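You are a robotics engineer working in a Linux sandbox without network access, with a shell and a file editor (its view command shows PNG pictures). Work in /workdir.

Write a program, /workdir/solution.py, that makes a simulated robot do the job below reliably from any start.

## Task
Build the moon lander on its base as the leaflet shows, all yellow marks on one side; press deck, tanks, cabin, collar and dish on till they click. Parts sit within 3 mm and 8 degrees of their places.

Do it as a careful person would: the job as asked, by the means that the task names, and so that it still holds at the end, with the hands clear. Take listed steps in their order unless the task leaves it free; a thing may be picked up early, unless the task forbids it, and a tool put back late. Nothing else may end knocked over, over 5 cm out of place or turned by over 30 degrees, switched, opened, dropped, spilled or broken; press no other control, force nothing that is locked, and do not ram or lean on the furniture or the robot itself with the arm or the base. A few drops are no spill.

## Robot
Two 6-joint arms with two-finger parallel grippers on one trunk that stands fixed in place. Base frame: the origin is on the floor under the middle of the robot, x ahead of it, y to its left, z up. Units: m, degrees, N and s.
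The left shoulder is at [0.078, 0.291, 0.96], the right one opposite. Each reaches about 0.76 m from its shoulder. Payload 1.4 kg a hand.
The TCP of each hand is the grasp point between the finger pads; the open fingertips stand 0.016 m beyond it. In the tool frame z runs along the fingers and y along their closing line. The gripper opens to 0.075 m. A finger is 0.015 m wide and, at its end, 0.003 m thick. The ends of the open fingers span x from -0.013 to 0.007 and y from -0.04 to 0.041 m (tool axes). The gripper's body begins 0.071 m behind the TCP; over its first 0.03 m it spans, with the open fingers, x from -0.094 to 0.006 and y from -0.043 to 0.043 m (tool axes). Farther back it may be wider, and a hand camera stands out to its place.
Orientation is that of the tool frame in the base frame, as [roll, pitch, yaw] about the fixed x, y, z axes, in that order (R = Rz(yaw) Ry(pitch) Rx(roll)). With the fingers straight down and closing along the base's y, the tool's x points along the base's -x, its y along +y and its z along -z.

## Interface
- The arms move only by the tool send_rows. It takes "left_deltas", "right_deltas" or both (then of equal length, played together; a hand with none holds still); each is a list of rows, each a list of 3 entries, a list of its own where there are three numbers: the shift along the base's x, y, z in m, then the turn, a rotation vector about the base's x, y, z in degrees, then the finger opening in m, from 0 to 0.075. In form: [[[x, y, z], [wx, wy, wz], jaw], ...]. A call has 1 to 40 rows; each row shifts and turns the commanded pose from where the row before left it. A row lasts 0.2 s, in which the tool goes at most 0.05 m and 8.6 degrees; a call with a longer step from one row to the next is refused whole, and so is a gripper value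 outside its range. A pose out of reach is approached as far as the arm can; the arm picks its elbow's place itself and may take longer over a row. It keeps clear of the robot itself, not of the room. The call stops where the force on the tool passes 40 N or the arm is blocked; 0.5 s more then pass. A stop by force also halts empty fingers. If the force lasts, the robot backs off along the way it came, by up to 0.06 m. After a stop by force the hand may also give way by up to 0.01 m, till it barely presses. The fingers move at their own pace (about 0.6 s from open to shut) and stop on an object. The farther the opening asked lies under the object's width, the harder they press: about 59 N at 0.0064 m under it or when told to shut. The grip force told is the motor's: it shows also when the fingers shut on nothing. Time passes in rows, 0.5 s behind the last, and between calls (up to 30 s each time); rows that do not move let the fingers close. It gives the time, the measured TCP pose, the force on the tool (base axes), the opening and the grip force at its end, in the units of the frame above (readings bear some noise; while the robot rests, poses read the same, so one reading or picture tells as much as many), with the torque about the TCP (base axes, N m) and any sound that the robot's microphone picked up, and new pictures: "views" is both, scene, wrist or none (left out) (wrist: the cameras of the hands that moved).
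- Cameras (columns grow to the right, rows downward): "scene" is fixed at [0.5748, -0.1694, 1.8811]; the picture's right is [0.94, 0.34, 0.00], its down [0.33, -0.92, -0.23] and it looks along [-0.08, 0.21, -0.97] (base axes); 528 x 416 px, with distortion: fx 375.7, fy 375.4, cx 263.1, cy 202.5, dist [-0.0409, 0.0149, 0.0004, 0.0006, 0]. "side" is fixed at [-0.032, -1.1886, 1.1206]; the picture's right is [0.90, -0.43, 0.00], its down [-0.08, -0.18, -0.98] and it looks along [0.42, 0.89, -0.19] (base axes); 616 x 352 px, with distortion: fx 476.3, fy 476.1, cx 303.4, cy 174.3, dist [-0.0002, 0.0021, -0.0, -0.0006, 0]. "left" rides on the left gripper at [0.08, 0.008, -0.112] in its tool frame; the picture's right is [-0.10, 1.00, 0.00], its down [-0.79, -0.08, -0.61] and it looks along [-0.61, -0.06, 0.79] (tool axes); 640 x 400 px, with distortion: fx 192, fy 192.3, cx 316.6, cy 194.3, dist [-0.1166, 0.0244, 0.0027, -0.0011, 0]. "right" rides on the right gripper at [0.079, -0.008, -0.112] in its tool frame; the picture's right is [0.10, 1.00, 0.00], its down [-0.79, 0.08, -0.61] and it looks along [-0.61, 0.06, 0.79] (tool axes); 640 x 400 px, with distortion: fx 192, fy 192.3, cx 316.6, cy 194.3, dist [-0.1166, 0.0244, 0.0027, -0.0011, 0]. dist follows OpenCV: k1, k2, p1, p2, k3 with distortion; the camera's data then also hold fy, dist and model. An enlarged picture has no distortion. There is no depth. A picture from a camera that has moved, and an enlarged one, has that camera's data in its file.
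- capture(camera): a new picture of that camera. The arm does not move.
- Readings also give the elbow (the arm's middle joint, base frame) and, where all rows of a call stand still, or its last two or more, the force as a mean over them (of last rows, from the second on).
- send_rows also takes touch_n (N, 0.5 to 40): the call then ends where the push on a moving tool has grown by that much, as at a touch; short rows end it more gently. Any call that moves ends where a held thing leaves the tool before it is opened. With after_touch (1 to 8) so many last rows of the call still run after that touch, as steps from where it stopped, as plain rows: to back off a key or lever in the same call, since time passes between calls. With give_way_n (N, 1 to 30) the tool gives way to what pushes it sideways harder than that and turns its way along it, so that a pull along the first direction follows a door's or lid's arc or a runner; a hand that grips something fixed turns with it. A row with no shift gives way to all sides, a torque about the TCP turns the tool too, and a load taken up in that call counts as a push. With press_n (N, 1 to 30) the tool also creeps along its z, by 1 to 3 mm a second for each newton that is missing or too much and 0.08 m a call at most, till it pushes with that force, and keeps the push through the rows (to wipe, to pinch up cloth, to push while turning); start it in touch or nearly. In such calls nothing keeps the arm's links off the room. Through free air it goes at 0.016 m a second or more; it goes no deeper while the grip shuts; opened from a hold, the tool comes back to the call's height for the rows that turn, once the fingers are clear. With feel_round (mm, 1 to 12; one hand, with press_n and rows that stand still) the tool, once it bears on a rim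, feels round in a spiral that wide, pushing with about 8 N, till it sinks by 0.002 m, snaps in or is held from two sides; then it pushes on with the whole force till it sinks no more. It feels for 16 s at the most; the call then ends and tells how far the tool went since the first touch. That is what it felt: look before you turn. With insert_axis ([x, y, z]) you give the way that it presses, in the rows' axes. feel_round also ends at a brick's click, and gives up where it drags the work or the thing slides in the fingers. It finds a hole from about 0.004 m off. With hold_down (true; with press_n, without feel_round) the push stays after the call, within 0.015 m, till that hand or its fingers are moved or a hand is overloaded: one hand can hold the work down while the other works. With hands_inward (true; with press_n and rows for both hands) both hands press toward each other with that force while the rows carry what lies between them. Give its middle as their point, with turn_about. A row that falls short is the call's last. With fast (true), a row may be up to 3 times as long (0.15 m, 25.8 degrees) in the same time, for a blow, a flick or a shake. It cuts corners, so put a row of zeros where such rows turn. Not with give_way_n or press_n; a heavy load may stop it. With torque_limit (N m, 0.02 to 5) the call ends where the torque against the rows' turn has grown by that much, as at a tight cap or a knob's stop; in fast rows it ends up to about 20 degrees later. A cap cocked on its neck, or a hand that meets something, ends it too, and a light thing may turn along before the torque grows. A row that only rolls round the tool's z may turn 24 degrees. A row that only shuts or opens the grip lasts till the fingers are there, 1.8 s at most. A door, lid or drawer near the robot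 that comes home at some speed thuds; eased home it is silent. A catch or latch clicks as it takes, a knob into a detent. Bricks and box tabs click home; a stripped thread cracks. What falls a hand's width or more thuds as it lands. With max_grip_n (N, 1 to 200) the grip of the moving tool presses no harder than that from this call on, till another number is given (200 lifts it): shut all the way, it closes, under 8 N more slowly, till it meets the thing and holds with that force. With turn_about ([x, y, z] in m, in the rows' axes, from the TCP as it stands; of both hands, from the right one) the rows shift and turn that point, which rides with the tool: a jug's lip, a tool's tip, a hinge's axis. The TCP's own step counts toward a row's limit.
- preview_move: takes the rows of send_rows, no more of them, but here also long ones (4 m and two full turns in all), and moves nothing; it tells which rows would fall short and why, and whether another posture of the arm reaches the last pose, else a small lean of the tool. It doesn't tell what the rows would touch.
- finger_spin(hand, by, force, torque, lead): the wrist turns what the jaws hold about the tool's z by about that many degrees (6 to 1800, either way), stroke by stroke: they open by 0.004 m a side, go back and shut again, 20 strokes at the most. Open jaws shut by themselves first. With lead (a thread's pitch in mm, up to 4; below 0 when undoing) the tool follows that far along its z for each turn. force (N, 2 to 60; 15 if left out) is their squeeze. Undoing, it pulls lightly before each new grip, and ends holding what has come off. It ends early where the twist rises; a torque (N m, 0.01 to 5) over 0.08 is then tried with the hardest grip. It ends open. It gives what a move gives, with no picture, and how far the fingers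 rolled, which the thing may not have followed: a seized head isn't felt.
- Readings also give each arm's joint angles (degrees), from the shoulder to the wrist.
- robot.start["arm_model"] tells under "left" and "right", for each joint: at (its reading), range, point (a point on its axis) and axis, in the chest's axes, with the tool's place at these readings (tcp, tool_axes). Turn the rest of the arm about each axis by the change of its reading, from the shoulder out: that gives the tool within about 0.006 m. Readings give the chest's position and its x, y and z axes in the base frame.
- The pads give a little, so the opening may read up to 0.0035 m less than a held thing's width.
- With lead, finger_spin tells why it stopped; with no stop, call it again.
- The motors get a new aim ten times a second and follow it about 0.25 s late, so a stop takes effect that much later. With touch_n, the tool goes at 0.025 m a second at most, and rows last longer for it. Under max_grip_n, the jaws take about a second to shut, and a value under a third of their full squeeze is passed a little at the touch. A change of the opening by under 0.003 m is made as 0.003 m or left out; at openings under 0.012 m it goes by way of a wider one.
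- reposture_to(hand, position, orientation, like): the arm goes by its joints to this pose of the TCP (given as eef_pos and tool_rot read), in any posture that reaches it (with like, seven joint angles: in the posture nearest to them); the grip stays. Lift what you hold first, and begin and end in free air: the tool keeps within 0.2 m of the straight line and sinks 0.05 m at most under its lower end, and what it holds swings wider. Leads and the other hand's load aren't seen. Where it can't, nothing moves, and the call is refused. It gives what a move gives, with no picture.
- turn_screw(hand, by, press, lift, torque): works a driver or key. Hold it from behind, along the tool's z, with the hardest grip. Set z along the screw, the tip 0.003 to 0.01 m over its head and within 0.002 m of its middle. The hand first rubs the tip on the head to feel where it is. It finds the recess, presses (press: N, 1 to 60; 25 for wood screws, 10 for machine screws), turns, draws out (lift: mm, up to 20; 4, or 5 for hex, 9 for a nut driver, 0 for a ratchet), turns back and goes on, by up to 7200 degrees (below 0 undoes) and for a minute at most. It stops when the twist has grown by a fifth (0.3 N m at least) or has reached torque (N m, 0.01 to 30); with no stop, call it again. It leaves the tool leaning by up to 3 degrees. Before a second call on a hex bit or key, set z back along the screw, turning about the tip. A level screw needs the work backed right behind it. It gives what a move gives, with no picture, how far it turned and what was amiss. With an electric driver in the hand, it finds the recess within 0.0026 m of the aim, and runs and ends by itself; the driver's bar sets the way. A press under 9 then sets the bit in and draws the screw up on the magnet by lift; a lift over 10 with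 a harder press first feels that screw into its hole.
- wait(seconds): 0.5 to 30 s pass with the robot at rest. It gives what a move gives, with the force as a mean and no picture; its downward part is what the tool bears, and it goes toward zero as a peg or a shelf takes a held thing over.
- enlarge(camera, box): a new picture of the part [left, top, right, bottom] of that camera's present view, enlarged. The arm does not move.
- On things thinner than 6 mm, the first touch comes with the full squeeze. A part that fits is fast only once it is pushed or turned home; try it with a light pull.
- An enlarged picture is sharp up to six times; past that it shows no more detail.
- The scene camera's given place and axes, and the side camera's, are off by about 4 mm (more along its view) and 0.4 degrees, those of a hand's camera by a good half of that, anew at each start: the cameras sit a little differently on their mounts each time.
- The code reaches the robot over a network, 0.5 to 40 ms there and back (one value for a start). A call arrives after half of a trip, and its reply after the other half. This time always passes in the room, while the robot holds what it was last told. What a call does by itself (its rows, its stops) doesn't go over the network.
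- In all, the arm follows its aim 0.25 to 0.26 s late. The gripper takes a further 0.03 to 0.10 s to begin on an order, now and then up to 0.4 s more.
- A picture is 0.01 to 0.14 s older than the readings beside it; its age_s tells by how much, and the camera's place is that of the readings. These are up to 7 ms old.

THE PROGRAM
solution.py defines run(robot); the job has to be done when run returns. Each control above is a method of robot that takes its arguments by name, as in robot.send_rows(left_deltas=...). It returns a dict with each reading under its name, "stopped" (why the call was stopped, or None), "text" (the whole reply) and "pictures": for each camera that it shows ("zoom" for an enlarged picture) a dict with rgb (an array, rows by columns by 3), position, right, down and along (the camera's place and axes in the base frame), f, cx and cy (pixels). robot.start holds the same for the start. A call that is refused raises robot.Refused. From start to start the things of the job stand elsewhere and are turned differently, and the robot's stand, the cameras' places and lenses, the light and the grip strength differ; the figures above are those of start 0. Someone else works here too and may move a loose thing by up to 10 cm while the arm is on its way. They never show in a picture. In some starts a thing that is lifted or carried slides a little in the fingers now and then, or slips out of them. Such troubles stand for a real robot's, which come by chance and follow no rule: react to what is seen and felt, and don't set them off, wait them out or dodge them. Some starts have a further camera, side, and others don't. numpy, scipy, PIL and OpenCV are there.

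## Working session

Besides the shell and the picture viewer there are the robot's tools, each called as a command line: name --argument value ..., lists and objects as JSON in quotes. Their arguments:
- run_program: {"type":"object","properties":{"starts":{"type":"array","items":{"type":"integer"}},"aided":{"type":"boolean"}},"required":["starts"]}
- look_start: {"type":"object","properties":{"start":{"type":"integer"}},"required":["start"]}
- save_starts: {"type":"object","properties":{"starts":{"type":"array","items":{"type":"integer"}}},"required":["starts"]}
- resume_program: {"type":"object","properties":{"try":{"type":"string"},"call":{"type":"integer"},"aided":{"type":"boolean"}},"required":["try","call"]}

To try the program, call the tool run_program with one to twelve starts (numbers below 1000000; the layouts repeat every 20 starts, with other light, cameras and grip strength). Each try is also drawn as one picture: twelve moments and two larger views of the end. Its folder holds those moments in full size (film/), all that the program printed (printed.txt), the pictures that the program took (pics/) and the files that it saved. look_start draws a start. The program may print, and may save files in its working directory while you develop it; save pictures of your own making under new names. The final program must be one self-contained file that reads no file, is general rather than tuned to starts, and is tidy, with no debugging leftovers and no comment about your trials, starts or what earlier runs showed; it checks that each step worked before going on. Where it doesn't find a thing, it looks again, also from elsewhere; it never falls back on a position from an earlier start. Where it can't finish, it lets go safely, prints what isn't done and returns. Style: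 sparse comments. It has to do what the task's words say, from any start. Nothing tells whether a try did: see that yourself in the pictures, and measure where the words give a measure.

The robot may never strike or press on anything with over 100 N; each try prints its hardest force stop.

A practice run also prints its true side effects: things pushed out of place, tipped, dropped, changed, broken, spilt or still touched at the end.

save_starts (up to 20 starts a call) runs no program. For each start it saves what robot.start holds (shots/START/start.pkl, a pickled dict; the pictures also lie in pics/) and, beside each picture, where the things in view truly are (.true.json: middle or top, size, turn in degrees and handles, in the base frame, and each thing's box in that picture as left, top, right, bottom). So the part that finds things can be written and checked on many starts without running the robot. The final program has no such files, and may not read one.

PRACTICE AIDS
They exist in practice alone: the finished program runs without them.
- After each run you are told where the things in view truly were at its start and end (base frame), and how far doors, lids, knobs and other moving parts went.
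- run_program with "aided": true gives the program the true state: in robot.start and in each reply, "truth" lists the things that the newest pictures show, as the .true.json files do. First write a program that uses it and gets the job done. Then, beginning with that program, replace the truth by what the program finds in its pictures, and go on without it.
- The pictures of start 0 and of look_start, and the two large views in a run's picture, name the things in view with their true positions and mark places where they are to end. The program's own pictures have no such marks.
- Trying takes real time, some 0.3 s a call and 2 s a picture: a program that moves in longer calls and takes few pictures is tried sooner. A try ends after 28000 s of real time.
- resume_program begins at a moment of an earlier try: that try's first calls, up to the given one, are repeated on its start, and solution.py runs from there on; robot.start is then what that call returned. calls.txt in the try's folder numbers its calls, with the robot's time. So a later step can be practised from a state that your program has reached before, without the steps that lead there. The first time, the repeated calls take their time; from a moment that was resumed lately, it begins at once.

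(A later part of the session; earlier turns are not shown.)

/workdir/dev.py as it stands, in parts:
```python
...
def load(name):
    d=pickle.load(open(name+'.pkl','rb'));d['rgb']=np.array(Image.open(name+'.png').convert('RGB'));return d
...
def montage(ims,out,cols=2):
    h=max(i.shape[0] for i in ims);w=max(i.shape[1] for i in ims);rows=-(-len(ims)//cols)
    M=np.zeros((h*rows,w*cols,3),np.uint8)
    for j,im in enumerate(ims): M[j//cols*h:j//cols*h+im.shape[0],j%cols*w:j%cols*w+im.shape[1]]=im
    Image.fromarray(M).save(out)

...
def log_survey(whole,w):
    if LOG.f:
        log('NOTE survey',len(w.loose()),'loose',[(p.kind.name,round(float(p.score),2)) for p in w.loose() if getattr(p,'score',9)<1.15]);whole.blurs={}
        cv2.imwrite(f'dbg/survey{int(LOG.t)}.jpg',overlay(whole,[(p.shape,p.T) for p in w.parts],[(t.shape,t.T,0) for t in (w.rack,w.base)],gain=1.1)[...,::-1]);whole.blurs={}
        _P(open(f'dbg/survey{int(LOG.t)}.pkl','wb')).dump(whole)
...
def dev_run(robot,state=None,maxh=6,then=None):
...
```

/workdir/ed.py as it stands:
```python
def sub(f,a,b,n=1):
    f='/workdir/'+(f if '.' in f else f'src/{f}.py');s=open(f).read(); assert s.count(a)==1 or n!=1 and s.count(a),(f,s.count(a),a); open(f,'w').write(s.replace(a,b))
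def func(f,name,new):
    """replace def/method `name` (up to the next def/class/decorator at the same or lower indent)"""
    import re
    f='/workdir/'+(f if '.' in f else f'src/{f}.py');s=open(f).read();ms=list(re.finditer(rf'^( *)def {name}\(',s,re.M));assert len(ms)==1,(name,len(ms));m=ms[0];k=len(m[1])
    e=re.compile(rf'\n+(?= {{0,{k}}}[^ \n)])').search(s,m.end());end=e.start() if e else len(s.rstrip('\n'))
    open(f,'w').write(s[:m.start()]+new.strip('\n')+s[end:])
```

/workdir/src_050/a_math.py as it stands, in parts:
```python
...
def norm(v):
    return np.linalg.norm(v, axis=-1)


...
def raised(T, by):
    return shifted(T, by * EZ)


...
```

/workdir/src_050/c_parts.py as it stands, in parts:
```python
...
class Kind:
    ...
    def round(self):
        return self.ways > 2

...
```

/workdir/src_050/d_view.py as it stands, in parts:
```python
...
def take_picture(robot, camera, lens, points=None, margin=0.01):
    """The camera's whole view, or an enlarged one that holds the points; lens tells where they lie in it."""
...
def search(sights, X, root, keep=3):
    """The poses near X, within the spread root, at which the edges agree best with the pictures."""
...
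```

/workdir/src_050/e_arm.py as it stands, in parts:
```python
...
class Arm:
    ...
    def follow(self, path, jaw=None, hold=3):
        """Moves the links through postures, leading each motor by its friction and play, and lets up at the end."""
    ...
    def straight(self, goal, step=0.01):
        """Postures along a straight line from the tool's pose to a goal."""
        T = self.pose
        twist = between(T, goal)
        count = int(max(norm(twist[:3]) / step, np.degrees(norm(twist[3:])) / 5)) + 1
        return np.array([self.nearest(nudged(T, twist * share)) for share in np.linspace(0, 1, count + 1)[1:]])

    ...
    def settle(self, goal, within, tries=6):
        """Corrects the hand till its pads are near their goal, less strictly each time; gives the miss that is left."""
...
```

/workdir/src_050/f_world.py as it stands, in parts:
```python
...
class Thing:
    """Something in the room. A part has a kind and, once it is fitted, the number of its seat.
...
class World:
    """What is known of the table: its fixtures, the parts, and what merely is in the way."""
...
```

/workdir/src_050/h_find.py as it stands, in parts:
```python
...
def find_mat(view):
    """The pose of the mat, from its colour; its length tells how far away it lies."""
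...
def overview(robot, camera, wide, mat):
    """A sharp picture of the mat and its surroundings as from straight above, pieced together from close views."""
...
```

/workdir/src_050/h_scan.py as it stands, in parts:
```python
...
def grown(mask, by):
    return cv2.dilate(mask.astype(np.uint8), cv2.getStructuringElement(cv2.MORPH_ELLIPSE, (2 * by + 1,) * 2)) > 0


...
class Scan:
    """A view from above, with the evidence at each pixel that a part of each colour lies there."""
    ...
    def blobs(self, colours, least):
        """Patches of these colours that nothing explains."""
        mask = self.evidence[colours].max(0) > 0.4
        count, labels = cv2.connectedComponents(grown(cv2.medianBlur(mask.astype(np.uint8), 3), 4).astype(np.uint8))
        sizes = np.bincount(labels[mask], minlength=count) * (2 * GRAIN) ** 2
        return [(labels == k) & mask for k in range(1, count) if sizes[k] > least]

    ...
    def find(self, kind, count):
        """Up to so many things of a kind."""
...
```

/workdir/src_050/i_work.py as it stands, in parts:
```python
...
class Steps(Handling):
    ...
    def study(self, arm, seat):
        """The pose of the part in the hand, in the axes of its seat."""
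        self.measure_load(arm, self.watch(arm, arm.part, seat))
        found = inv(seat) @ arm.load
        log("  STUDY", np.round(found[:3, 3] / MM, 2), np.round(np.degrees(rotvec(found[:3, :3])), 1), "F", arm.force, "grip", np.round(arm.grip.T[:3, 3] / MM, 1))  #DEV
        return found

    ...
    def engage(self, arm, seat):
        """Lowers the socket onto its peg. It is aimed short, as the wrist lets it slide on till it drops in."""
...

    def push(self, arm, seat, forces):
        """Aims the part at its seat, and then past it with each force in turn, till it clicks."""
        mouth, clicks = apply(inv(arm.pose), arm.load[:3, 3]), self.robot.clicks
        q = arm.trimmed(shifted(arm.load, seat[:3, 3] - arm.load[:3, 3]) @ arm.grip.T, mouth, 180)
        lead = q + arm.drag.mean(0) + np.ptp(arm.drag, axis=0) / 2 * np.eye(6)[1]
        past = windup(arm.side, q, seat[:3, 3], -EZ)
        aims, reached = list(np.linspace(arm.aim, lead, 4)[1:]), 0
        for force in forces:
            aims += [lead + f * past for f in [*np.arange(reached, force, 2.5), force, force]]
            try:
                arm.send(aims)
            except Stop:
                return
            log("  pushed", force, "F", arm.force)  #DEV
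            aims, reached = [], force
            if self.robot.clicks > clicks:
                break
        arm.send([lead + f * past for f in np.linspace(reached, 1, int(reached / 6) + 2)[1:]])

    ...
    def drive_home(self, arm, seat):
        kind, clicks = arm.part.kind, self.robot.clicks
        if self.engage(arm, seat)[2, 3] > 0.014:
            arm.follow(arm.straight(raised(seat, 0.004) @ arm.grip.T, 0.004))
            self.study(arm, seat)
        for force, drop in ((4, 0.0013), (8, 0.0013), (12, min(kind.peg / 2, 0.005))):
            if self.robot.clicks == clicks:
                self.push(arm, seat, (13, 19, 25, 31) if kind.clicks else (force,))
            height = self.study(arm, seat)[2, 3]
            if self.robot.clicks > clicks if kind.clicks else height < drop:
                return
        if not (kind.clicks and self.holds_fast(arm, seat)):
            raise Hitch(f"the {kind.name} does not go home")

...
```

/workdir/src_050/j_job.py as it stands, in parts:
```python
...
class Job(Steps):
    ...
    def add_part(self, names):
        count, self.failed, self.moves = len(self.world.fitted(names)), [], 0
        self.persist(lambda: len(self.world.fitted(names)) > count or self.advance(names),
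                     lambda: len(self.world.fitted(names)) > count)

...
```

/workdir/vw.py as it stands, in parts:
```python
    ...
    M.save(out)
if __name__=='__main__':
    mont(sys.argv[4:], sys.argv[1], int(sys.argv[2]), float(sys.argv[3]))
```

```bash
cd /workdir && cut -c1-200 runs/052_start159/out.txt | head -12; cat src/h_scan.py; grep -v "follow" runs/052_start157/out.txt | awk '$1>88 && $1<108' | cut -c1-170 | grep -v "fit#"
```

```text
   4.7   follow left step [-101.88  -46.78   33.9    -1.77   -0.25  -46.19] miss [ 0.63 -0.39 -0.24  0.04  0.44  1.11]
   8.0   follow right step [-65.14 -39.81  24.31   0.6    0.62  -9.96] miss [ 0.38 -0.04 -0.53  0.26  0.13  0.58]
   8.0   fit#1 mat obj score 0.83 n 242 strain 0.1 [ 0.5 -0.1  4.8] [ 0.  0. -0.]
   8.0   fit#2 mat cam score 0.55 n 8312 strain 5.8 [ 8.6 -8.  -2.1] [ 0.4  0.4 -0. ]
   8.0   found base 1.77 [0.79 0.98 0.  ] [1.07] [1.77]
   8.0   found rack 0 None [] []
   8.0   found deck 1.58 [0.72 0.86 0.  ] [ 1.08 -0.06] [1.58]
   8.0   found cabin 1.54 [0.71 0.83 0.  ] [-0.11  0.2   0.94 -0.15  0.22  0.22] [1.54]
   8.0   found wing 1.8 [0.8 1.  0. ] [0.63 0.25 0.24 1.28 0.22 0.08 0.2  0.23 1.27 0.46 0.06] [1.8]
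   8.0   found wing 1.82 [0.84 0.98 0.  ] [0.63 0.25 0.24 0.22 0.08 0.2  0.23 1.27 0.46 0.06] [1.82]
   8.0   found bell 1.53 [0.68 0.84 0.  ] [-0.04  0.05  0.03  0.25 -0.02 -0.02  0.88  0.34  0.17] [1.53]
   8.0   found dish 1.72 [0.75 0.97 0.  ] [-0.14 -0.11  0.43  0.42  0.11  1.08  0.21  0.75  0.24  0.43  0.42] [1.72]


# Ranges of brightness, red less green and blue less green, in logarithms, once the light is allowed for.
PALETTE = {
    "table": [(-1.0, 0.5, 0.27, 0.37, -0.23, -0.12)],
    "mat": [(-1.1, 0.25, -0.5, -0.14, 0.1, 0.22)],
    "label": [(0.2, 0.8, 0.1, 0.25, -0.22, 0.08), (-2.0, 0.2, 0.05, 0.28, -0.25, 0.1)],
    "moon": [(-0.5, 0.38, 0.15, 0.21, 0.01, 0.06)],
    "wood": [(-1.3, 0.5, 0.22, 0.46, -0.46, -0.18)],
    "white": [(-0.2, 1.2, 0.07, 0.21, -0.04, 0.15), (-0.9, 0.1, -0.02, 0.24, -0.1, 0.13)],
    "cream": [(-0.7, 0.9, 0.13, 0.25, -0.11, 0.03)],
    "grey": [(-0.3, 0.6, 0.1, 0.17, 0.08, 0.14)],
    "chrome": [(-2.5, 1.2, -0.08, 0.24, -0.06, 0.2), (-2.5, -0.3, -0.55, 0.4, -0.25, 0.22)],
    "dark": [(-2.5, -0.1, -0.08, 0.21, 0.02, 0.2), (-2.5, -0.8, -0.55, 0.22, -0.04, 0.25)],
    "gold": [(-2.0, 0.7, -0.3, 0.55, -1.8, -0.42), (-2.0, -0.7, -0.35, 0.2, -0.5, -0.15)],
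    "yellow": [(-0.9, 0.6, 0.12, 0.45, -1.9, -0.6)],
    "orange": [(-1.6, 0.3, 0.6, 1.15, -1.3, -0.25)],
    "red": [(-0.8, 0.3, 0.75, 1.45, -0.1, 0.1)],
    "copper": [(-2.0, 0.3, 0.42, 0.56, -0.42, -0.16), (-2.0, -0.7, 0.2, 0.56, -0.42, -0.1)],
    "blue": [(-1.0, 1.2, -0.2, 0.16, 0.25, 0.95), (0.4, 1.2, 0.0, 0.16, 0.1, 0.3)]}
COLOURS = list(PALETTE)
MAT_TONE, TABLE_TONE = np.array([[-0.185, -0.315, 0.175], [0.185, 0.315, -0.175]], np.float32)
OUTLOOKS = np.array([turn(EZ, 137.508 * k) @ [np.sqrt(1 - z * z), 0, z] for k, z in enumerate(np.linspace(-1, 1, 130))])


def likeness(tones, colour):
    ranges = np.array(PALETTE[colour], np.float32)
    off = [np.maximum(np.maximum(r[::2] - tones, tones - r[1::2]), 0) * np.float32([7, 32, 32]) for r in ranges]
    return np.exp(-np.min([np.einsum("...c,...c", d, d) for d in off], 0))


def grown(mask, by):
    return cv2.dilate(mask.astype(np.uint8), cv2.getStructuringElement(cv2.MORPH_ELLIPSE, (2 * by + 1,) * 2)) > 0


def filled(mask):
    hull = cv2.convexHull(np.argwhere(mask)[:, ::-1].astype(np.int32)) if mask.any() else np.zeros((1, 2), np.int32)
    return cv2.fillConvexPoly(np.zeros(mask.shape, np.uint8), hull, 1) > 0


@functools.cache
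def looks(shape, count=48):
    """For each outlook, points of the surface that show, their colours, and the area of the whole.
    Small patches of colour get more than their share of the points."""
    step, out = min(shape.radius / 16, 0.0018), []
    grid = np.stack(np.meshgrid(*[np.arange(-shape.radius, shape.radius, step)] * 2, [-1]), -1).reshape(-1, 3)
    for outlook in OUTLOOKS:
        eye, rays = shape.centre + outlook, grid @ swing(EZ, outlook).T
        depth, colours = shape.cast(eye, rays)
        hit = np.flatnonzero(np.isfinite(depth))
        codes = np.array([COLOURS.index(c) for c in colours[hit]])
        order = np.argsort(codes, kind="stable")
        share = np.cumsum(np.bincount(codes)[codes[order]] ** -0.4)
        k = order[np.searchsorted(share, (np.arange(count) + np.arange(count) * 0.618 % 1) / count * share[-1])]
        out.append((outlook + rays[hit[k]] * depth[hit[k], None], codes[k], len(hit) * step ** 2))
    return [np.array(v) for v in zip(*out)]


def attitudes(kind):
    """Sets of orientations in which to look for a thing: one for each way it usually lies, and one for all others."""
    sets = [turn(EZ, np.arange(0, 360, 360 if kind.round and R[2, 2] > 0.99 else 8)) @ R for R in kind.rests]
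    if kind.round:
        return sets + [np.array([swing(EZ, up) for up in OUTLOOKS])]
    yaws = turn(EZ, np.arange(0, 360, 18))
    return sets + [np.vstack([yaws @ swing(up, EZ) for up in OUTLOOKS])] * bool(kind.seats)


def at_rest(kind, R):
    """What would point up, in the thing's own axes, in the nearest of the ways in which it usually lies."""
    up, ups = R[..., None, 2, :], np.array([rest[2] for rest in kind.rests])
    if kind.round:
        ups = unit(up * [1, 1, 0]) * norm(ups[:, :2])[:, None] + ups * EZ
    ups = np.broadcast_to(ups, up.shape[:-2] + ups.shape[-2:])
    return np.take_along_axis(ups, angle(up, ups).argmin(-1)[..., None, None], -2)[..., 0, :]


def unrest(kind, R):
    return angle(R[..., 2, :], at_rest(kind, R))


def levelled(part):
    R = swing(part.T[:3, :3] @ at_rest(part.kind, part.T[:3, :3]), EZ) @ part.T[:3, :3]
    return frame(R, part.centre - R @ part.shape.centre)


class Scan:
    """A view from above, with the evidence at each pixel that a part of each colour lies there."""

    def __init__(self, view, world, known, doubted=()):
        self.view, self.world, self.known, self.doubted = view, world, list(known), doubted
        self.small = small = view.halved()
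        image = np.log(cv2.GaussianBlur(small.rgb.astype(np.float32), (0, 0), 0.5) + 5)
        tones = np.dstack([image.mean(2), image[..., 0] - image[..., 1], image[..., 2] - image[..., 1]])
        self.depth, codes = np.full(tones.shape[:2], np.inf), np.zeros(tones.shape[:2], int)
        for thing in known:
            at, depth, colours = self.rendered(thing)
            nearer = depth < self.depth[at]
            self.depth[at], codes[at] = np.where(nearer, depth, self.depth[at]), np.where(nearer, colours, codes[at])
        shown = ~grown(small.rgb.max(2) == 0, 2)
        mat = codes == COLOURS.index("mat")
        tones -= np.median(tones[shown & mat], 0) - MAT_TONE
        table = grown(mat, 25) & (codes == 0)
        tones -= (np.median(tones[shown & table], 0) - TABLE_TONE) * np.float32([0.5, 0.85, 0.85])
        tones[(small.rgb > 248).sum(2) > 1] = 0.8, 0.14, 0.07
        self.like = np.array([likeness(tones, colour) for colour in COLOURS])
        self.plain = np.max([self.like[k] * grown(codes == k, 2) for k in np.unique(codes)], 0)
        lit = (self.like[:2].max(0) > 0.5) & (tones[..., 0] > -0.35)
        floor = (lit.sum(1) < 0.4 * shown.sum(1)) & ~np.logical_or.accumulate((codes > 0).any(1)[::-1])[::-1]
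        floor = np.convolve(floor, np.ones(9), "same") > 6
        self.top, self.open = ~np.logical_or.accumulate(floor)[:, None] & shown, shown
        border = grown(cv2.Canny((codes + 20 * self.top).astype(np.uint8) * 6, 1, 1), 2)
        self.plain[border] = cv2.morphologyEx(self.plain, cv2.MORPH_CLOSE, np.ones((3, 3)))[border]
        cover = self.depth < small.T[2, 3] - world.mat.T[2, 3] - 0.02
        against = (1 - self.like) * (0.4 + 0.6 * self.plain) * np.where(cover, 0.15, 1).astype(np.float32)
        self.evidence = np.where(self.top, self.like * (1 - self.plain) - against, 0.8 * self.like - 0.5)
        self.shut(~shown)
        self.leaflet = self.shut_leaflet()

    def shut(self, mask):
        self.open &= ~mask
        self.evidence[:, mask], self.blurs = -0.15, {}

    def rendered(self, thing):
        """The pixels that a thing covers, how far below the camera it is there, and its colours."""
        view = self.small
        uv = view.pixels(thing.corners)
        low, high = (np.clip(v, 0, view.size).astype(int) for v in (uv.min(0), uv.max(0) + 2))
        rows, columns = np.mgrid[low[1]:high[1], low[0]:high[0]].reshape(2, -1)
        rays, T = view.rays(np.c_[columns, rows]), inv(thing.T) @ view.T
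        depth, colours = thing.shape.cast(T[:3, 3], rays / rays[:, 2:] @ T[:3, :3].T)
        hit = np.isfinite(depth)
        return (rows[hit], columns[hit]), depth[hit], np.array([COLOURS.index(c) for c in colours[hit]], int)

    def claim(self, part):
        mask = np.zeros(self.open.shape, bool)
        mask[self.rendered(part)[0]] = True
        self.shut(grown(mask, 1))
        self.known.append(part)

    def blobs(self, colours, least):
        """Patches of these colours that nothing explains."""
        mask = self.evidence[colours].max(0) > 0.4
        count, labels = cv2.connectedComponents(grown(cv2.medianBlur(mask.astype(np.uint8), 3), 4).astype(np.uint8))
        sizes = np.bincount(labels[mask], minlength=count) * (2 * GRAIN) ** 2
        return [(labels == k) & mask for k in range(1, count) if sizes[k] > least]

    def merit(self, kind, R, centres, blur):
        """How well the colours fit a part in each orientation R, for each of the points that go with it."""
        if blur not in self.blurs:
            self.blurs[blur] = np.array([cv2.GaussianBlur(e, (0, 0), blur) for e in self.evidence])
        view, (_, height, width) = self.small, self.evidence.shape
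        middle = centres.mean(-2)
        outlook = (np.einsum("nji,nj->ni", R, view.T[:3, 3] - middle * np.ones((len(R), 1))) @ OUTLOOKS.T).argmax(1)
        points, codes, area = (v[outlook] for v in looks(kind.shape))
        anchor = view.pixels(middle)[..., None, :]
        pixels = np.rint(view.pixels(middle[..., None, :] + points @ R.transpose(0, 2, 1))).astype(np.int32)
        index = (codes * height + pixels[..., 1]) * width + pixels[..., 0]
        shifts = np.rint(view.pixels(centres) - anchor).astype(np.int32) @ [1, width]
        shifts = np.broadcast_to(shifts, (len(R), shifts.shape[-1]))
        means = [self.blurs[blur].take(index[k:k + 60, None] + shifts[k:k + 60, :, None], mode="clip").mean(2)
                 for k in range(0, len(R), 60)]
        size = np.sqrt(area / looks(kind.shape)[2].mean())
        return np.vstack(means) * size[:, None]

    def guesses(self, kind, blob, R):
        """The poses near the orientations R, all unlike, that fit the colours of a blob best, each with its merit."""
        rng, shape = np.random.default_rng(0), kind.shape
        step = int(np.clip(shape.radius / (20 * GRAIN), 2, 5))
        pixels = np.argwhere(grown(blob, int(shape.radius / (10 * GRAIN)))[::step, ::step])[:, ::-1] * step
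        below = self.depth[blob]
        level = self.view.T[2, 3] - np.median(below) if np.isfinite(below).mean() > 0.5 else self.world.mat.T[2, 3]
        centres = self.small.on_plane(pixels, level + 0.4 * shape.radius)
        merit = self.merit(kind, R, centres, 0.75 * step)
        tilt = 0.12 * (unrest(kind, R).max() > 1)
        best = np.argsort(-merit.max(1))[:45]
        R, centres = R[best], centres[merit[best].argmax(1)]
        for size in (1, 1, 0.7, 0.7, 0.5, 0.5, 0.3, 0.3):
            twist = rng.normal(size=(len(R), 24, 6)) * size * [0.002, 0.002, 0, tilt, tilt, 0.09]
            twist *= rng.random((len(R), 24, 1))
            twist[:, 0] = 0
            T = nudged(frame(R, centres)[:, None], twist).reshape(-1, 4, 4)
            merit = self.merit(kind, T[:, :3, :3], T[:, None, :3, 3], 1.0).reshape(len(R), 24)
            T = T[24 * np.arange(len(R)) + merit.argmax(1)]
            R, centres = T[:, :3, :3], T[:, :3, 3]
        chosen, axes = [], [2] if kind.round else [0, 1, 2]
        for k in np.argsort(-merit.max(1)):
            if all(angle(R[k].T[axes], U[:3, :3].T[axes]).max() > 16 + 12 * kind.round
                   or norm(apply(U, shape.centre) - centres[k]) > 0.008 for _, U in chosen):
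                chosen.append((merit[k].max(), frame(R[k], centres[k] - R[k] @ shape.centre)))
        return chosen[:8 if kind.round else 5]

    def grounded(self, kind, T):
        """The pose moved along the line of sight onto a free seat, or else as low as there is room for the part."""
        centre, points = apply(T, kind.shape.centre), apply(T, kind.shape.sample(200))
        ray = self.view.T[:3, 3] - centre
        for seat, spin in itertools.product(self.world.seats(kind).values(), kind.spins[:1 if kind.round else 2]):
            seated = Thing(kind.shape, seat @ spin, kind)
            there = shifted(T, ray * (seated.centre - centre)[2] / ray[2])
            if (seated.off(there) < (0.007, 15)).all():
                return there
        points -= 0.002 * unit((points - points.mean(0)) * [1, 1, 0])
        rises = self.world.mat.T[2, 3] + MAT.low[2] - points[:, 2].min() + np.arange(0, 0.13, 0.0005)
        shifts = rises[:, None] * ray / ray[2]
        fixed = [thing for thing in self.known if not thing.kind or thing.seat is not None]
        give = [0.0002 if thing.shape in (MAT, BASE) else 0.003 for thing in fixed]
        free = (gaps(points + shifts[:, None], np.zeros(len(points)), fixed, 0.001) + give).min(1) > 0
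        return shifted(T, shifts[free.argmax()])

    def oddity(self, part):
        """How unlikely it is that a part lies as it does: legs lean on things, and others tip down over edges."""
        tilt = unrest(part.kind, part.T[:3, :3])
        if tilt < 0.1 or part.kind.name == "leg":
            return min(tilt / 60, 0.08)
        level = self.grounded(part.kind, levelled(part))
        raised = (part.centre - apply(level, part.shape.centre))[2]
        return min(tilt / 15, 0.06 if tilt < 45 and raised < 0.0005 else 0.35) + np.clip(60 * raised, 0, 0.1)

    def sights(self, part):
        others = [(thing.shape, thing.T, 0.0) for thing in self.known[1:]]
        return [Sight(self.view.around(part.corners, 30), part.shape, others)]

    def judged(self, kind, T, tilt):
        """The part fitted to the picture near a pose, with a score from its edges and colours."""
        T = self.grounded(kind, T)
        part = Thing(kind.shape, T, kind)
        found = fit(self.sights(part), T, hinged(T, frame(p=part.centre), [2, 2, 0.3], [tilt, tilt, 8]), 2)
        part.T = self.grounded(kind, found.T)
        at, depth, codes = self.rendered(part)
        shows = self.open[at] & (depth < self.depth[at] + 0.004)
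        mask = np.zeros(self.open.shape, bool)
        mask[at] = True
        missed = self.evidence[:, grown(mask, 5) & ~grown(mask, 1) & self.top].max(0, initial=0).sum()
        colour = (self.evidence[codes, *at][shows].sum() - 0.7 * missed) / max(shows.sum(), 0.5 * len(shows), 1)
        doubts = sum(was.kind is kind and (was.off(part.T) < (0.012, 25)).all() for was in self.doubted)
        odd = self.oddity(part) + 0.3 * doubts
        part.why = found.score, colour, odd  #DEV
        return found.score + colour - odd, part

    def best_of(self, kind, guesses):
        top = max(merit for merit, _ in guesses)
        poses = [T for merit, T in guesses if merit > 0.65 * top]
        if kind.ways == 1 and kind.name != "leg":
            poses += [max(guesses, key=lambda guess: guess[0])[1] @ HALF_TURN]
        fits = [self.judged(kind, T, 6.0 if unrest(kind, T[:3, :3]) > 0.1 else 0.001) for T in poses]
        for _, part in sorted(fits, key=lambda pair: -pair[0])[:2 * bool(kind.seats)]:
            fits += [self.judged(kind, part.T, 14.0), self.judged(kind, levelled(part), 0.001)]
        for sc, q in fits * bool(os.environ.get("W")): log("      ", round(sc, 2), np.round(q.why, 2), np.round(q.T[2, :3], 2), np.round(q.centre, 3))  #DEV
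        return max(fits, key=lambda pair: pair[0])

    def shut_leaflet(self):
        """Shuts out the card that leans behind the mat, and gives the room that it takes."""
        mat = self.world.mat.T
        white = self.evidence[[COLOURS.index("white"), COLOURS.index("cream")]].max(0) > 0.3
        rows, columns = np.nonzero(white)
        points = apply(inv(mat), self.small.on_plane(np.c_[columns, rows], mat[2, 3]))
        white[rows, columns] = points[:, 0] > MAT.high[0] + 0.01
        card = largest(white)
        if card.any(0).sum() * 2 * GRAIN < 0.15:
            return []
        self.shut(grown(filled(card), 3))
        hull = cv2.approxPolyDP(cv2.convexHull(np.argwhere(card)[:, ::-1].astype(np.int32)), 2, True)[:, 0]
        hull = self.small.on_plane(hull, mat[2, 3] + MAT.low[2])
        after = np.roll(hull, 1, 0)
        foot = (np.minimum(abs(hull - after)[:, 1], 0.12) - (hull + after)[:, 0] / 4).argmax()
        a, b = hull[foot], after[foot]
        along = unit(b - a) * np.sign((b - a)[1])
        T = frame(np.stack([np.cross(along, EZ), along, EZ], 1) @ turn(EY, 30), (a + b) / 2)
        return [box_thing((0, -norm(b - a) / 2 - 0.01, 0), (0.03, norm(b - a) / 2 + 0.01, 0.28), T)]

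    def find(self, kind, count):
        """Up to so many things of a kind."""
        _, codes, area = looks(kind.shape)
        colours = np.flatnonzero(np.bincount(codes.ravel()) > 0.08 * codes.size)
        found, guesses, fits = [], {}, {}
        while len(found) < count:
            merits = {}
            for blob in self.blobs(colours, 0.2 * np.median(area)):
                key = np.flatnonzero(blob).tobytes()
                if key not in guesses:
                    guesses[key] = [guess for R in attitudes(kind) for guess in self.guesses(kind, blob, R)]
                merits[key] = max(merit for merit, _ in guesses[key])
            score, part = 0, None
            for key in sorted(merits, key=merits.get, reverse=True)[:6]:
                if merits[key] > max(0.5 * max(merits.values()), 0.05) and score < 1.55:
                    fits[key] = fits.get(key) or self.best_of(kind, guesses[key])
                    score, part = max((score, part), fits[key], key=lambda pair: pair[0])
            log("  found", kind.name, round(score, 2), part and np.round(part.why, 2), np.round(list(merits.values()), 2), [round(float(fits[k][0]), 2) for k in merits if k in fits])  #DEV
            if score < 0.85:
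                break
            part.score = score  #DEV
            if kind.marked and reversed_marks(self.sights(part), part.T):
                part.T = part.T @ HALF_TURN
            found.append(part)
            self.claim(part)
            fits = {key: pair for key, pair in fits.items()
                    if norm(pair[1].centre - part.centre) > 2 * kind.shape.radius}
        return found
  88.4   STUDY [ 2.13 -1.93 61.37] [-0.  -0.3 -0.4] F [ 0.2 -0.6  1. ] grip [-3.5 -0.2 40.7]
  88.4   miss [-0.84 -0.46] height 11.7 turned 0.3
  90.7   STUDY [ 1.25 -1.17 57.19] [0.2 0.2 0.2] F [-1.1 -0.4  0.1] grip [-3.5 -0.2 40.7]
  90.7   miss [-0.7  -0.14] height 7.5 turned 0.2
  94.0   STUDY [-1.96  0.14 45.6 ] [ 0.7  1.4 -0.6] F [-2.1  0.9 -0.7] grip [-3.5 -0.2 40.8]
  94.0   NOTE sunk 0 along -2.0 across 0.2 above -4.1 slide 0.06
  98.6   STUDY [-2.85  0.53 33.68] [-0.  -0.5  0.3] F [-1.5  0.3 11.2] grip [-3.5 -0.2 40.7]
 100.8   REPLY send_rows stopped in row 5 (left hand): the force on the tool passed its limit at 59 N (the readings are from after the stop); the commanded pose is now th
 101.5   STUDY [-0.63  0.1  -0.2 ] [ 0.  -0.   0.5] F [-1.1  0.8  1.3] grip [-3.1 -0.3 40.3]
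 107.1   CHECK bell 0.44 1157 [0.7 0.2] [-0.1 -0.2  0.1]
 107.1   route right spare 2.0 rows 13 [0. 0.] [0. 0.]
```

```bash
cd /workdir && sed -i 's/for t in (w.rack,w.base)\]/for t in (w.rack,w.base) if t]/' dev.py && cat rg.py | head -40; cat runs/052_start159/pics/007_zoom.json | head -c 600; echo; cat runs/052_start159/pics/006_scene.json | head -c 600; sed -n '/^class View/,/def matrix/p' src/d_view.py; sed -n '/^def rack_shape/,/^def /p' src/c_models.py; grep -n "rack" src/*.py | cut -c1-170
```

```text
# rg.py SRC part nparts: detection regression on first surveys
import sys
from dd import *
import dev
from tr import truth
if sys.argv[1]!='src': exec(compile(open(f'/workdir/{sys.argv[1]}/h_scan.py').read(),'h','exec'),dev.__dict__)
L=[]
for path in sorted(glob.glob('/workdir/runs/01[6-9]*/dbg/survey*.pkl')+glob.glob('/workdir/runs/02[2-9]*/dbg/survey*.pkl')):
    p=path.split('runs/')[1];t=int(p.split('survey')[1][:-4]);first=[l for l in open(path.split('dbg')[0]+'out.txt') if ' == ' in l][0]
    if t<float(first.split()[0]) and (len(sys.argv)<5 or re.search(sys.argv[4],p)): L.append(p)
for p in L[int(sys.argv[2])::int(sys.argv[3])]:
    s=int(p.split('start')[1].split('/')[0]);whole=load_survey(p);w=world_for(p);w.parts=[];t0=time.time()
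    scan=dev.Scan(whole,w,w.fixtures);parts=[]
    for n in SEARCH_ORDER: parts+=scan.find(KINDS[n],len(KINDS[n].seats))
    T=truth(s%20);shift=np.median([min((q.centre-t['centre'] for q in parts if q.kind.name==TRUE[t['name']]),key=norm,default=np.zeros(3)) for t in T],0);bad=[]
    for q in parts:
        d=[(norm(q.centre-shift-t['centre']),t) for t in T if TRUE[t['name']]==q.kind.name];e,t=min(d,key=lambda x:x[0]) if d else (1,dict(tilt=0))
        if e>.007 or abs(angle(q.T[:3,2],EZ)-t['tilt'])>6: bad.append((q.kind.name,round(float(e/MM)),round(float(angle(q.T[:3,2],EZ)-t['tilt'])),round(float(q.score),2)))
    sc=np.sort([q.score for q in parts])
    print(p.replace('/dbg/survey',' ')[:-4],'H' if whole.T[2,3]<1.5 else 'S',len(parts),'mean',sc.mean().round(2),'low',sc[:3].round(2),'bad',bad,'leaflet',len(scan.leaflet),round(time.time()-t0),flush=True)
{"position": [0.5567, -0.1174, 1.8985], "right": [0.2593, 0.9658, 0.0], "down": [0.957, -0.2569, -0.1349], "along": [-0.1303, 0.035, -0.9909], "f": 2083.3, "cx": 583.0, "cy": 509.7, "age_s": 0.073}
{"position": [0.5567, -0.1174, 1.8985], "right": [0.2593, 0.9658, 0.0], "down": [0.957, -0.2569, -0.1349], "along": [-0.1303, 0.035, -0.9909], "f": 456.8, "cx": 263.1, "cy": 202.5, "fy": 456.5, "dist": [-0.0409, 0.0149, 0.0004, 0.0006, 0], "model": "radial", "age_s": 0.046}class View:
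    """A picture with its camera; T takes camera axes (right, down, along) to the world."""

    def __init__(self, picture, T=None):
        self.rgb = picture["rgb"]
        self.size = np.array(self.rgb.shape[1::-1])
        self.f = np.array([picture["f"], picture.get("fy", picture["f"])], float)
        self.c = np.array([picture["cx"], picture["cy"]], float) - 0.5
        self.dist = np.array(picture.get("dist", np.zeros(5)), float)
        u, _, vt = np.linalg.svd(np.array([picture["right"], picture["down"], picture["along"]]).T)
        self.given = frame(u @ vt, picture["position"])
        self.T = self.given if T is None else T
        self.blurs, self.riders = {}, []

    @property
    def matrix(self):
def rack_shape():
    s = Shape(1.5)
    s.block("wood", 9.9, 89.9, 0, 53.8)
    for y in (-72, -24, 24, 72):
        s.block("wood", 2.8, 2.8, 53.8, 60, y=y, chamfer=0.7)
    return s.finish()


def bell_shape():
src/c_models.py:35:def rack_shape():
src/c_parts.py:201:MAT, BASE, RACK = mat_shape(), base_shape(), rack_shape()
src/c_parts.py:225:FIXTURES = Kind("base", BASE, 1, "", [], 0, False, [], []), Kind("rack", RACK, 2, "", [], 0, False, [], [])
src/f_world.py:82:    def __init__(self, mat, base=None, rack=None):
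src/f_world.py:83:        self.mat, self.base, self.rack = mat, base, rack
src/f_world.py:92:        return [thing for thing in (self.mat, self.base, self.rack) if thing]
src/i_work.py:67:        things = [self.world.base, self.world.rack] + self.world.parts
src/j_job.py:48:            if self.world.missing(names) or not (self.world.base and self.world.rack):
src/j_job.py:59:        if not (self.world.base and self.world.rack):
src/j_job.py:60:            raise Hitch("the base and the rack are not both in view")
```

```bash
cd /workdir && cat > rp.py <<'E'
# rp.py RUN : replays the first survey of any run (also built) from its pics
import sys,json
from dev import *
import dev
def replay(run):
    F=iter(sorted([f for f in glob.glob(f'/workdir/runs/{run}/pics/*.png') if '/000_' not in f],key=lambda f:int(f.split('/')[-1].split('_')[0])))
    def robot(control,**k):
        f=next(F);d=json.load(open(f[:-3]+'json'));d['rgb']=np.array(Image.open(f).convert('RGB'));return dict(pictures={'zoom':d,'scene':d})
    wide=take_picture(robot,'scene',None);w=World(Thing(MAT,find_mat(wide)))
    return w,overview(robot,'scene',wide,w.mat.T)
if __name__=='__main__':
    w,whole=replay(sys.argv[1]);sc=Scan(whole,w,[w.mat])
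    e=sc.evidence[COLOURS.index('wood')];g=lambda a:np.dstack([np.clip(a*255,0,255).astype(np.uint8)]*3)
    montage([np.clip(sc.small.rgb*1.3,0,255).astype(np.uint8),g(e/2+.5),g(sc.like[COLOURS.index('wood')]),g(sc.plain)],'v/a.png')
E
python rp.py 052_start159
```

```text
(no output)
```

View /workdir/v/a.png

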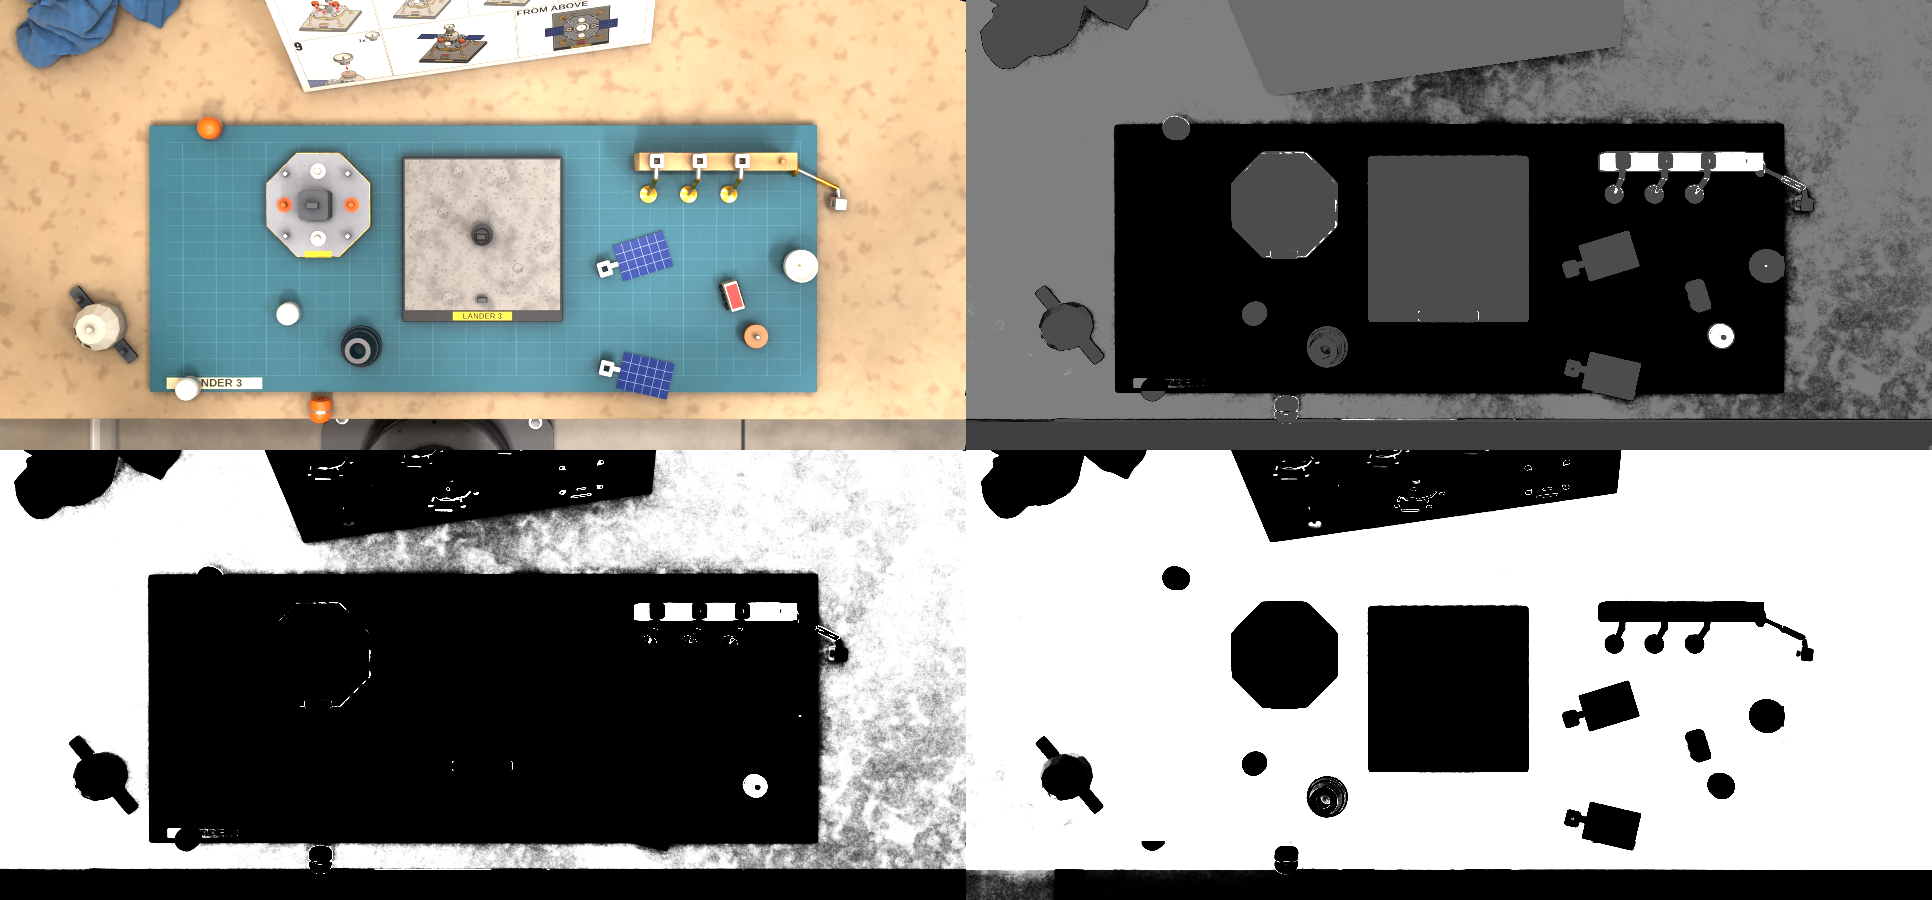

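```bash
cd /workdir && python - <<'E'
from ed import *
sub('h_scan','''    def blobs(self, colours, least):
        """Patches of these colours that nothing explains."""
        mask = self.evidence[colours].max(0) > 0.4
        count, labels = cv2.connectedComponents(grown(cv2.medianBlur(mask.astype(np.uint8), 3), 4).astype(np.uint8))
''','''    def blobs(self, colours, least, reach):
        """Patches of these colours that nothing explains; those within reach of each other count as one."""
        mask = self.evidence[colours].max(0) > 0.4
        count, labels = cv2.connectedComponents(grown(cv2.medianBlur(mask.astype(np.uint8), 3), reach).astype(np.uint8))
''')
sub('h_scan','self.blobs(colours, 0.2 * np.median(area))','self.blobs(colours, 0.2 * np.median(area), 4 if kind.seats else 12)')
E
cat > rf.py <<'E'
from rp import *
runs=[r for r in sorted(os.listdir('runs')) if r[:3] in('019','022','026','027','038','043','044','045','050','052')]
out=[]
for r in runs[int(sys.argv[1])::2]:
    try: w,whole=replay(r)
    except StopIteration: continue
    row=[]
    for k,p in zip(FIXTURES,([.03,0,0],[.115,-.27,0])):
        f=Scan(whole,w,[w.mat]).find(k,1)
        row+=[f[0].score,norm((inv(w.mat.T)@f[0].T)[:3,3]-p)/MM] if f else [0,99]
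    out.append(row)
    if row[0]<1.4 or row[2]<1.1 or max(row[1],row[3])>2.5 or r[-3:]=='159': print(r,np.round(row,2))
print(len(out),np.percentile(out,[0,50,100],axis=0).round(2))
E
python rf.py 0 & python rf.py 1; wait; df -h /workdir | tail -1
python - <<'E'
import glob,re
for f in sorted(glob.glob('/workdir/runs/0[1-5]*/out.txt')):
    if int(f[14:17])<19: continue
    cur=None;L=[]
    for l in open(f):
        m=re.search(r'== (.*?) (pick|hand over|fit|set down) (left|right)',l)
        if m: cur=m.group(1) if m.group(2)=='fit' else None
        m=re.search(r'passed its limit at (\d+)',l)
        if m: print('   STOP',f[14:26],l[:7],cur,m.group(1))
        m=re.search(r'STUDY \[\s*(\S+)\s+(\S+)\s+([-\d.]+)',l)
        if m and cur=='bell' and float(m.group(3))<48.2: L.append(tuple(round(float(x),1) for x in m.groups()))
    if len(L)>3 or L and L[1][2]>8: print(f[14:26],L)
E
```

```text
052_start159 [1.77 0.26 1.26 0.36]
17 [[1.73 0.2  1.26 0.13]
 [1.79 0.42 1.67 0.27]
 [1.82 0.7  1.8  0.42]]
18 [[1.76 0.16 1.33 0.07]
 [1.78 0.47 1.62 0.21]
 [1.82 0.67 1.79 0.43]]
/dev/vda        252G   13G   69G  16% /
019_start62/ [(-2.3, -1.0, 42.9), (1.7, -1.5, 33.6), (-0.1, 0.2, -0.1)]
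019_start74/ [(-1.8, 1.3, 39.0), (0.7, -0.1, 16.2), (-0.5, 0.3, -0.0)]
026_start111 [(-1.1, 0.9, 45.7), (-1.1, 1.2, 33.6), (-0.2, 0.4, 0.2)]
026_start112 [(-2.4, -1.1, 41.6), (-1.5, -1.2, 33.9), (-0.3, -0.4, 0.3)]
027_start115 [(-2.3, -1.1, 43.4), (-1.7, -1.2, 33.8), (0.5, 0.1, -0.1)]
027_start119 [(-2.5, -0.9, 41.3), (-2.2, -0.3, 33.9), (-0.0, -0.3, 0.2)]
   STOP 038_start124  303.6  deck 40
043_start131 [(-0.7, 0.4, 44.4), (-2.0, 0.7, 33.6), (0.6, -0.0, -0.1)]
043_start132 [(-1.9, -1.8, 40.9), (-1.6, -1.5, 33.7), (-0.3, -0.5, 0.3)]
043_start135 [(-2.6, -0.1, 44.4), (-3.6, -0.3, 33.9), (0.1, -0.2, 0.1)]
044_start134 [(-1.7, 1.7, 40.2), (-0.0, -0.1, 29.5), (0.2, 0.3, 0.1)]
044_start137 [(-1.9, 1.6, 44.3), (0.8, 0.1, 8.4), (-0.3, 0.6, 0.1)]
   STOP 050_start146  722.5  leg 40
050_start152 [(-2.2, -1.8, 41.6), (-1.3, -1.9, 33.6), (-0.4, -0.4, 0.3)]
052_start154 [(-1.8, 1.5, 44.5), (-1.3, 1.2, 34.1), (-0.4, 0.4, 0.5)]
052_start155 [(-1.3, -1.0, 42.0), (-1.7, -0.9, 33.8), (0.0, -0.3, 0.1)]
   STOP 052_start157  100.8  bell 59
052_start157 [(-2.0, 0.1, 45.6), (-2.9, 0.5, 33.7), (-0.6, 0.1, -0.2)]
```

```bash
cd /workdir && grep -v "fit#\|route" runs/050_start146/out.txt | awk '$1>708 && $1<740' | cut -c1-170
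```

```text
 708.7   follow right step [ 0.19  0.   -0.43  0.    0.    0.  ] miss [ 0.08  0.    0.35 -0.15  0.06  0.04]
 708.7   STUDY [-1.2   1.44 17.88] [ 0.1 -0.2  0.4] F [ 0.9 -0.4  0.1] grip [-3.5 -3.4 20.6]
 708.7   miss [-1.13  1.33] height 8.3 turned 0.5
 710.7   follow right step [-0.29  0.   -0.19  0.    0.    0.  ] miss [0.02 0.01 0.15 0.03 0.   0.06]
 710.7   play 0.17 0.01
 710.7   STUDY [ 1.39  0.08 17.92] [ 0.1 -0.2  0.1] F [0.8 1.  0.1] grip [-3.6 -3.6 20.7]
 710.7   miss [-0.28 -1.45] height 8.3 turned 0.2
 713.0   follow right step [ 0.15  0.   -0.2   0.    0.    0.  ] miss [ 0.06  0.    0.95 -0.54 -0.02 -0.03]
 713.0   play 0.1 0.0
 713.0   STUDY [-1.47 -0.1  14.04] [-0.3 -0.   0.2] F [ 1.1  0.3 -0.6] grip [-4.  -4.  21.1]
 713.0   miss [-1.59  0.72] height 4.4 turned 0.3
 715.1   follow right step [-0.12  0.   -0.37  0.    0.    0.  ] miss [-0.07 -0.1   0.77 -0.39  0.01  0.  ]
 715.1   play 0.04 0.0
 715.1   STUDY [ 0.64 -1.2  13.01] [-0.3  0.  -0.1] F [2.4 0.5 0.9] grip [-4.  -4.  21.1]
 715.1   miss [-0.66 -1.46] height 3.4 turned 0.3
 717.2   follow right step [ 0.12  0.   -0.3   0.    0.    0.  ] miss [-0.   -0.06 -0.18 -0.15  0.04 -0.01]
 717.2   STUDY [ 1.4   0.97 16.67] [ 0.4 -0.3  0.3] F [4. 1. 1.] grip [-3.3 -3.2 20.4]
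 717.2   miss [ 0.62 -0.75] height 7.1 turned 0.6
 720.2   follow right step [0.   1.63 0.   0.   0.   0.  ] miss [ 0.02 -1.08  0.33 -0.18 -0.29 -0.  ]
 720.2   STUDY [ 0.44  0.32 10.02] [-0.1  0.2 -0.1] F [-3.3 -1.8  1.1] grip [-3.9 -3.9 21.1]
 720.2   NOTE sunk 0 along 0.5 across 0.2 above 0.4 slide 0.26
 722.5   REPLY send_rows stopped in row 7 (right hand): the force on the tool passed its limit at 40 N (the readings are from after the stop); the commanded pose is now t
 723.3   STUDY [-0.3  -0.19  0.15] [ 0.1  0.4 -0.2] F [-2.6 -0.4  1.5] grip [-3.6 -3.6 20.8]
 723.3   NOTE sunk 1 along -0.3 across -0.1 above -9.4 slide 0.26
 725.6   pushed 4 F [-2.8 -1.1  5.4]
 726.4   STUDY [-0.04  0.42  0.18] [ 0.2  0.4 -0.1] F [-3.3 -1.4  3.4] grip [-3.6 -3.5 20.7]
 731.5   follow right step [ 0.   -0.22 -7.54  7.76  0.    0.  ] miss [ 0.   -0.15  0.56 -0.37  0.1   0.01]
 731.5   CHECK leg 0.58 460 [0.3 0.4] [ 0.3  0.2 -0.1]
 738.3   follow left step [-73.18 -77.26  43.46  80.14  35.01  10.91] miss [ 0.04 -0.34 -0.01 -0.66 -0.66  0.96]
 738.3 == white tank pick right 0.5 q [ 59.  66.  56.  17.  77. -17.] grip [-7.  0. 21.] [ 0.6  0.  -0.8] [0. 1. 0.] call 584
```

```bash
cd /workdir && python - <<'E'
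from ed import *
sub('i_work','''        if self.engage(arm, seat)[2, 3] > 0.014:
            arm.follow(arm.straight(raised(seat, 0.004) @ arm.grip.T, 0.004))
            self.study(arm, seat)
''','''        self.slide_down(arm, seat, self.engage(arm, seat)[2, 3])
''')
sub('i_work','''    def push(self, arm, seat, forces):''','''    def slide_down(self, arm, seat, height):
        """Lowers a part along a long post; it is centred first, or it catches on the post's top."""
        for _ in range(5):
            if height < 0.014:
                return
            for _ in range(3):
                arm.settle(raised(seat, height + 0.001) @ arm.grip.T, 0.0007, 1)
                if norm(self.study(arm, seat)[:2, 3]) < 0.0012:
                    break
            arm.follow(arm.straight(raised(seat, max(height - 0.028, 0.004)) @ arm.grip.T, 0.004))
            height = self.study(arm, seat)[2, 3]

    def push(self, arm, seat, forces):''')
sub('i_work','''        aims, reached = list(np.linspace(arm.aim, lead, 4)[1:]), 0
''','''        count = max(int(norm((seat - arm.load)[:3, 3]) / 0.0025), 4)
        aims, reached = list(np.linspace(arm.aim, lead, count)[1:]), 0
''')
E
grep "== bell fit" runs/052_start15[457]/out.txt runs/043_start135/out.txt | cut -c1-60,130-200; grep -v "fit#\|route" runs/052_start157/out.txt | awk '$1>93 && $1<102' | cut -c1-170;  grep -v "fit#\|route" runs/052_start154/out.txt | grep -B3 "STUDY.* 34\.[01]" | head -5| cut -c1-170; sed -n '/^def bell_shape/,/^def /p;/^def base_shape/,/^def /p' src/c_models.py
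```

```text
runs/052_start154/out.txt:  73.8 == bell fit left 0.0 q [24.call 43
runs/052_start155/out.txt:  73.4 == bell fit right 0.0 q [330.] call 48
runs/052_start157/out.txt:  73.5 == bell fit left 0.0 q [38.call 40
runs/043_start135/out.txt:  71.9 == bell fit right 0.0 q [ 3  1. -0.] call 41
  94.0   follow left step [0.   1.89 0.   0.   0.   0.  ] miss [ 0.07 -0.6   0.18 -0.07 -0.02 -0.05]
  94.0   STUDY [-1.96  0.14 45.6 ] [ 0.7  1.4 -0.6] F [-2.1  0.9 -0.7] grip [-3.5 -0.2 40.8]
  94.0   NOTE sunk 0 along -2.0 across 0.2 above -4.1 slide 0.06
  98.6   follow left step [ -0.13   0.29   9.18 -11.01  -0.02   0.48] miss [ 0.06 -2.95 -1.25  3.76 -0.   -0.18]
  98.6   STUDY [-2.85  0.53 33.68] [-0.  -0.5  0.3] F [-1.5  0.3 11.2] grip [-3.5 -0.2 40.7]
 100.8   REPLY send_rows stopped in row 5 (left hand): the force on the tool passed its limit at 59 N (the readings are from after the stop); the commanded pose is now th
 101.5   STUDY [-0.63  0.1  -0.2 ] [ 0.  -0.   0.5] F [-1.1  0.8  1.3] grip [-3.1 -0.3 40.3]
  92.5   STUDY [-1.81  1.46 44.51] [0.8 1.4 0.5] F [-0.3 -0.1 -0.4] grip [-4.4 -0.1 41.4]
  92.5   NOTE sunk 0 along -2.3 across -0.2 above -5.2 slide 0.08
  97.0   follow left step [ -0.01   0.59   8.46 -10.75  -0.31  -0.46] miss [-0.01 -2.47 -2.2   4.31  0.15 -0.34]
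  97.0   STUDY [-1.26  1.25 34.1 ] [ 0.  -0.5 -1.1] F [ 0.3 -0.9 11.7] grip [-4.1 -0.2 41.1]
def base_shape():
    s = Shape(1.5)
    s.block("dark", 97.4, 94.8, 0, 12.5, x=-6.4)
    s.block("moon", 89.5, 91.8, 12.5, 15.3, x=-0.7)
    s.lathe("dark", (13, 15.3), (13, 23.6))
    s.lathe("dark", (8.95, 23.6), (8.95, 55.9), (8, 57.8))
    s.block("dark", 4, 6, 57.8, 73.7, chamfer=1.1)
    s.block("dark", 3, 6, 15.3, 21.4, x=-77, chamfer=0.9)
    s.mark(rect(5.1, 35.2, 12.6, -97.1), EZ, "yellow")
    return s.finish()


def rack_shape():
def bell_shape():
    s = Shape()
    s.lathe("dark", (25.1, 0), (24.7, 5.3))
    s.lathe("dark", (23.5, 5.3), (22, 11))
    s.lathe("dark", (20.8, 11), (15.1, 24))
    s.lathe("chrome", (15.1, 24), (15.1, 33.7))
    s.mark(ring(9.45, 33.7), EZ)
    return s.finish()


def tank_shape(colour):
```

```bash
cd /workdir && python - <<'E'
from ed import *
sub('i_work','''it is centred first, or it catches on the post's top."""''','''it is centred first, or it catches where the post widens."""')
E
cat > solution.py <<'E'
import sys,os;sys.path.insert(0,'/workdir')
import dev
S={'157':('052_start157',40),'135':('043_start135',41)}
def run(robot): dev.dev_run(robot,S[os.getcwd()[-3:]],maxh=5,then=lambda job: job.add_part(("bell",)))
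E
```

```text
  File "<stdin>", line 2
    sub('i_work','''it is centred first, or it catches on the post's top."""''','''it is centred first, or it catches where the post widens."""')
                                                                                ^
SyntaxError: unterminated triple-quoted string literal (detected at line 2)
```

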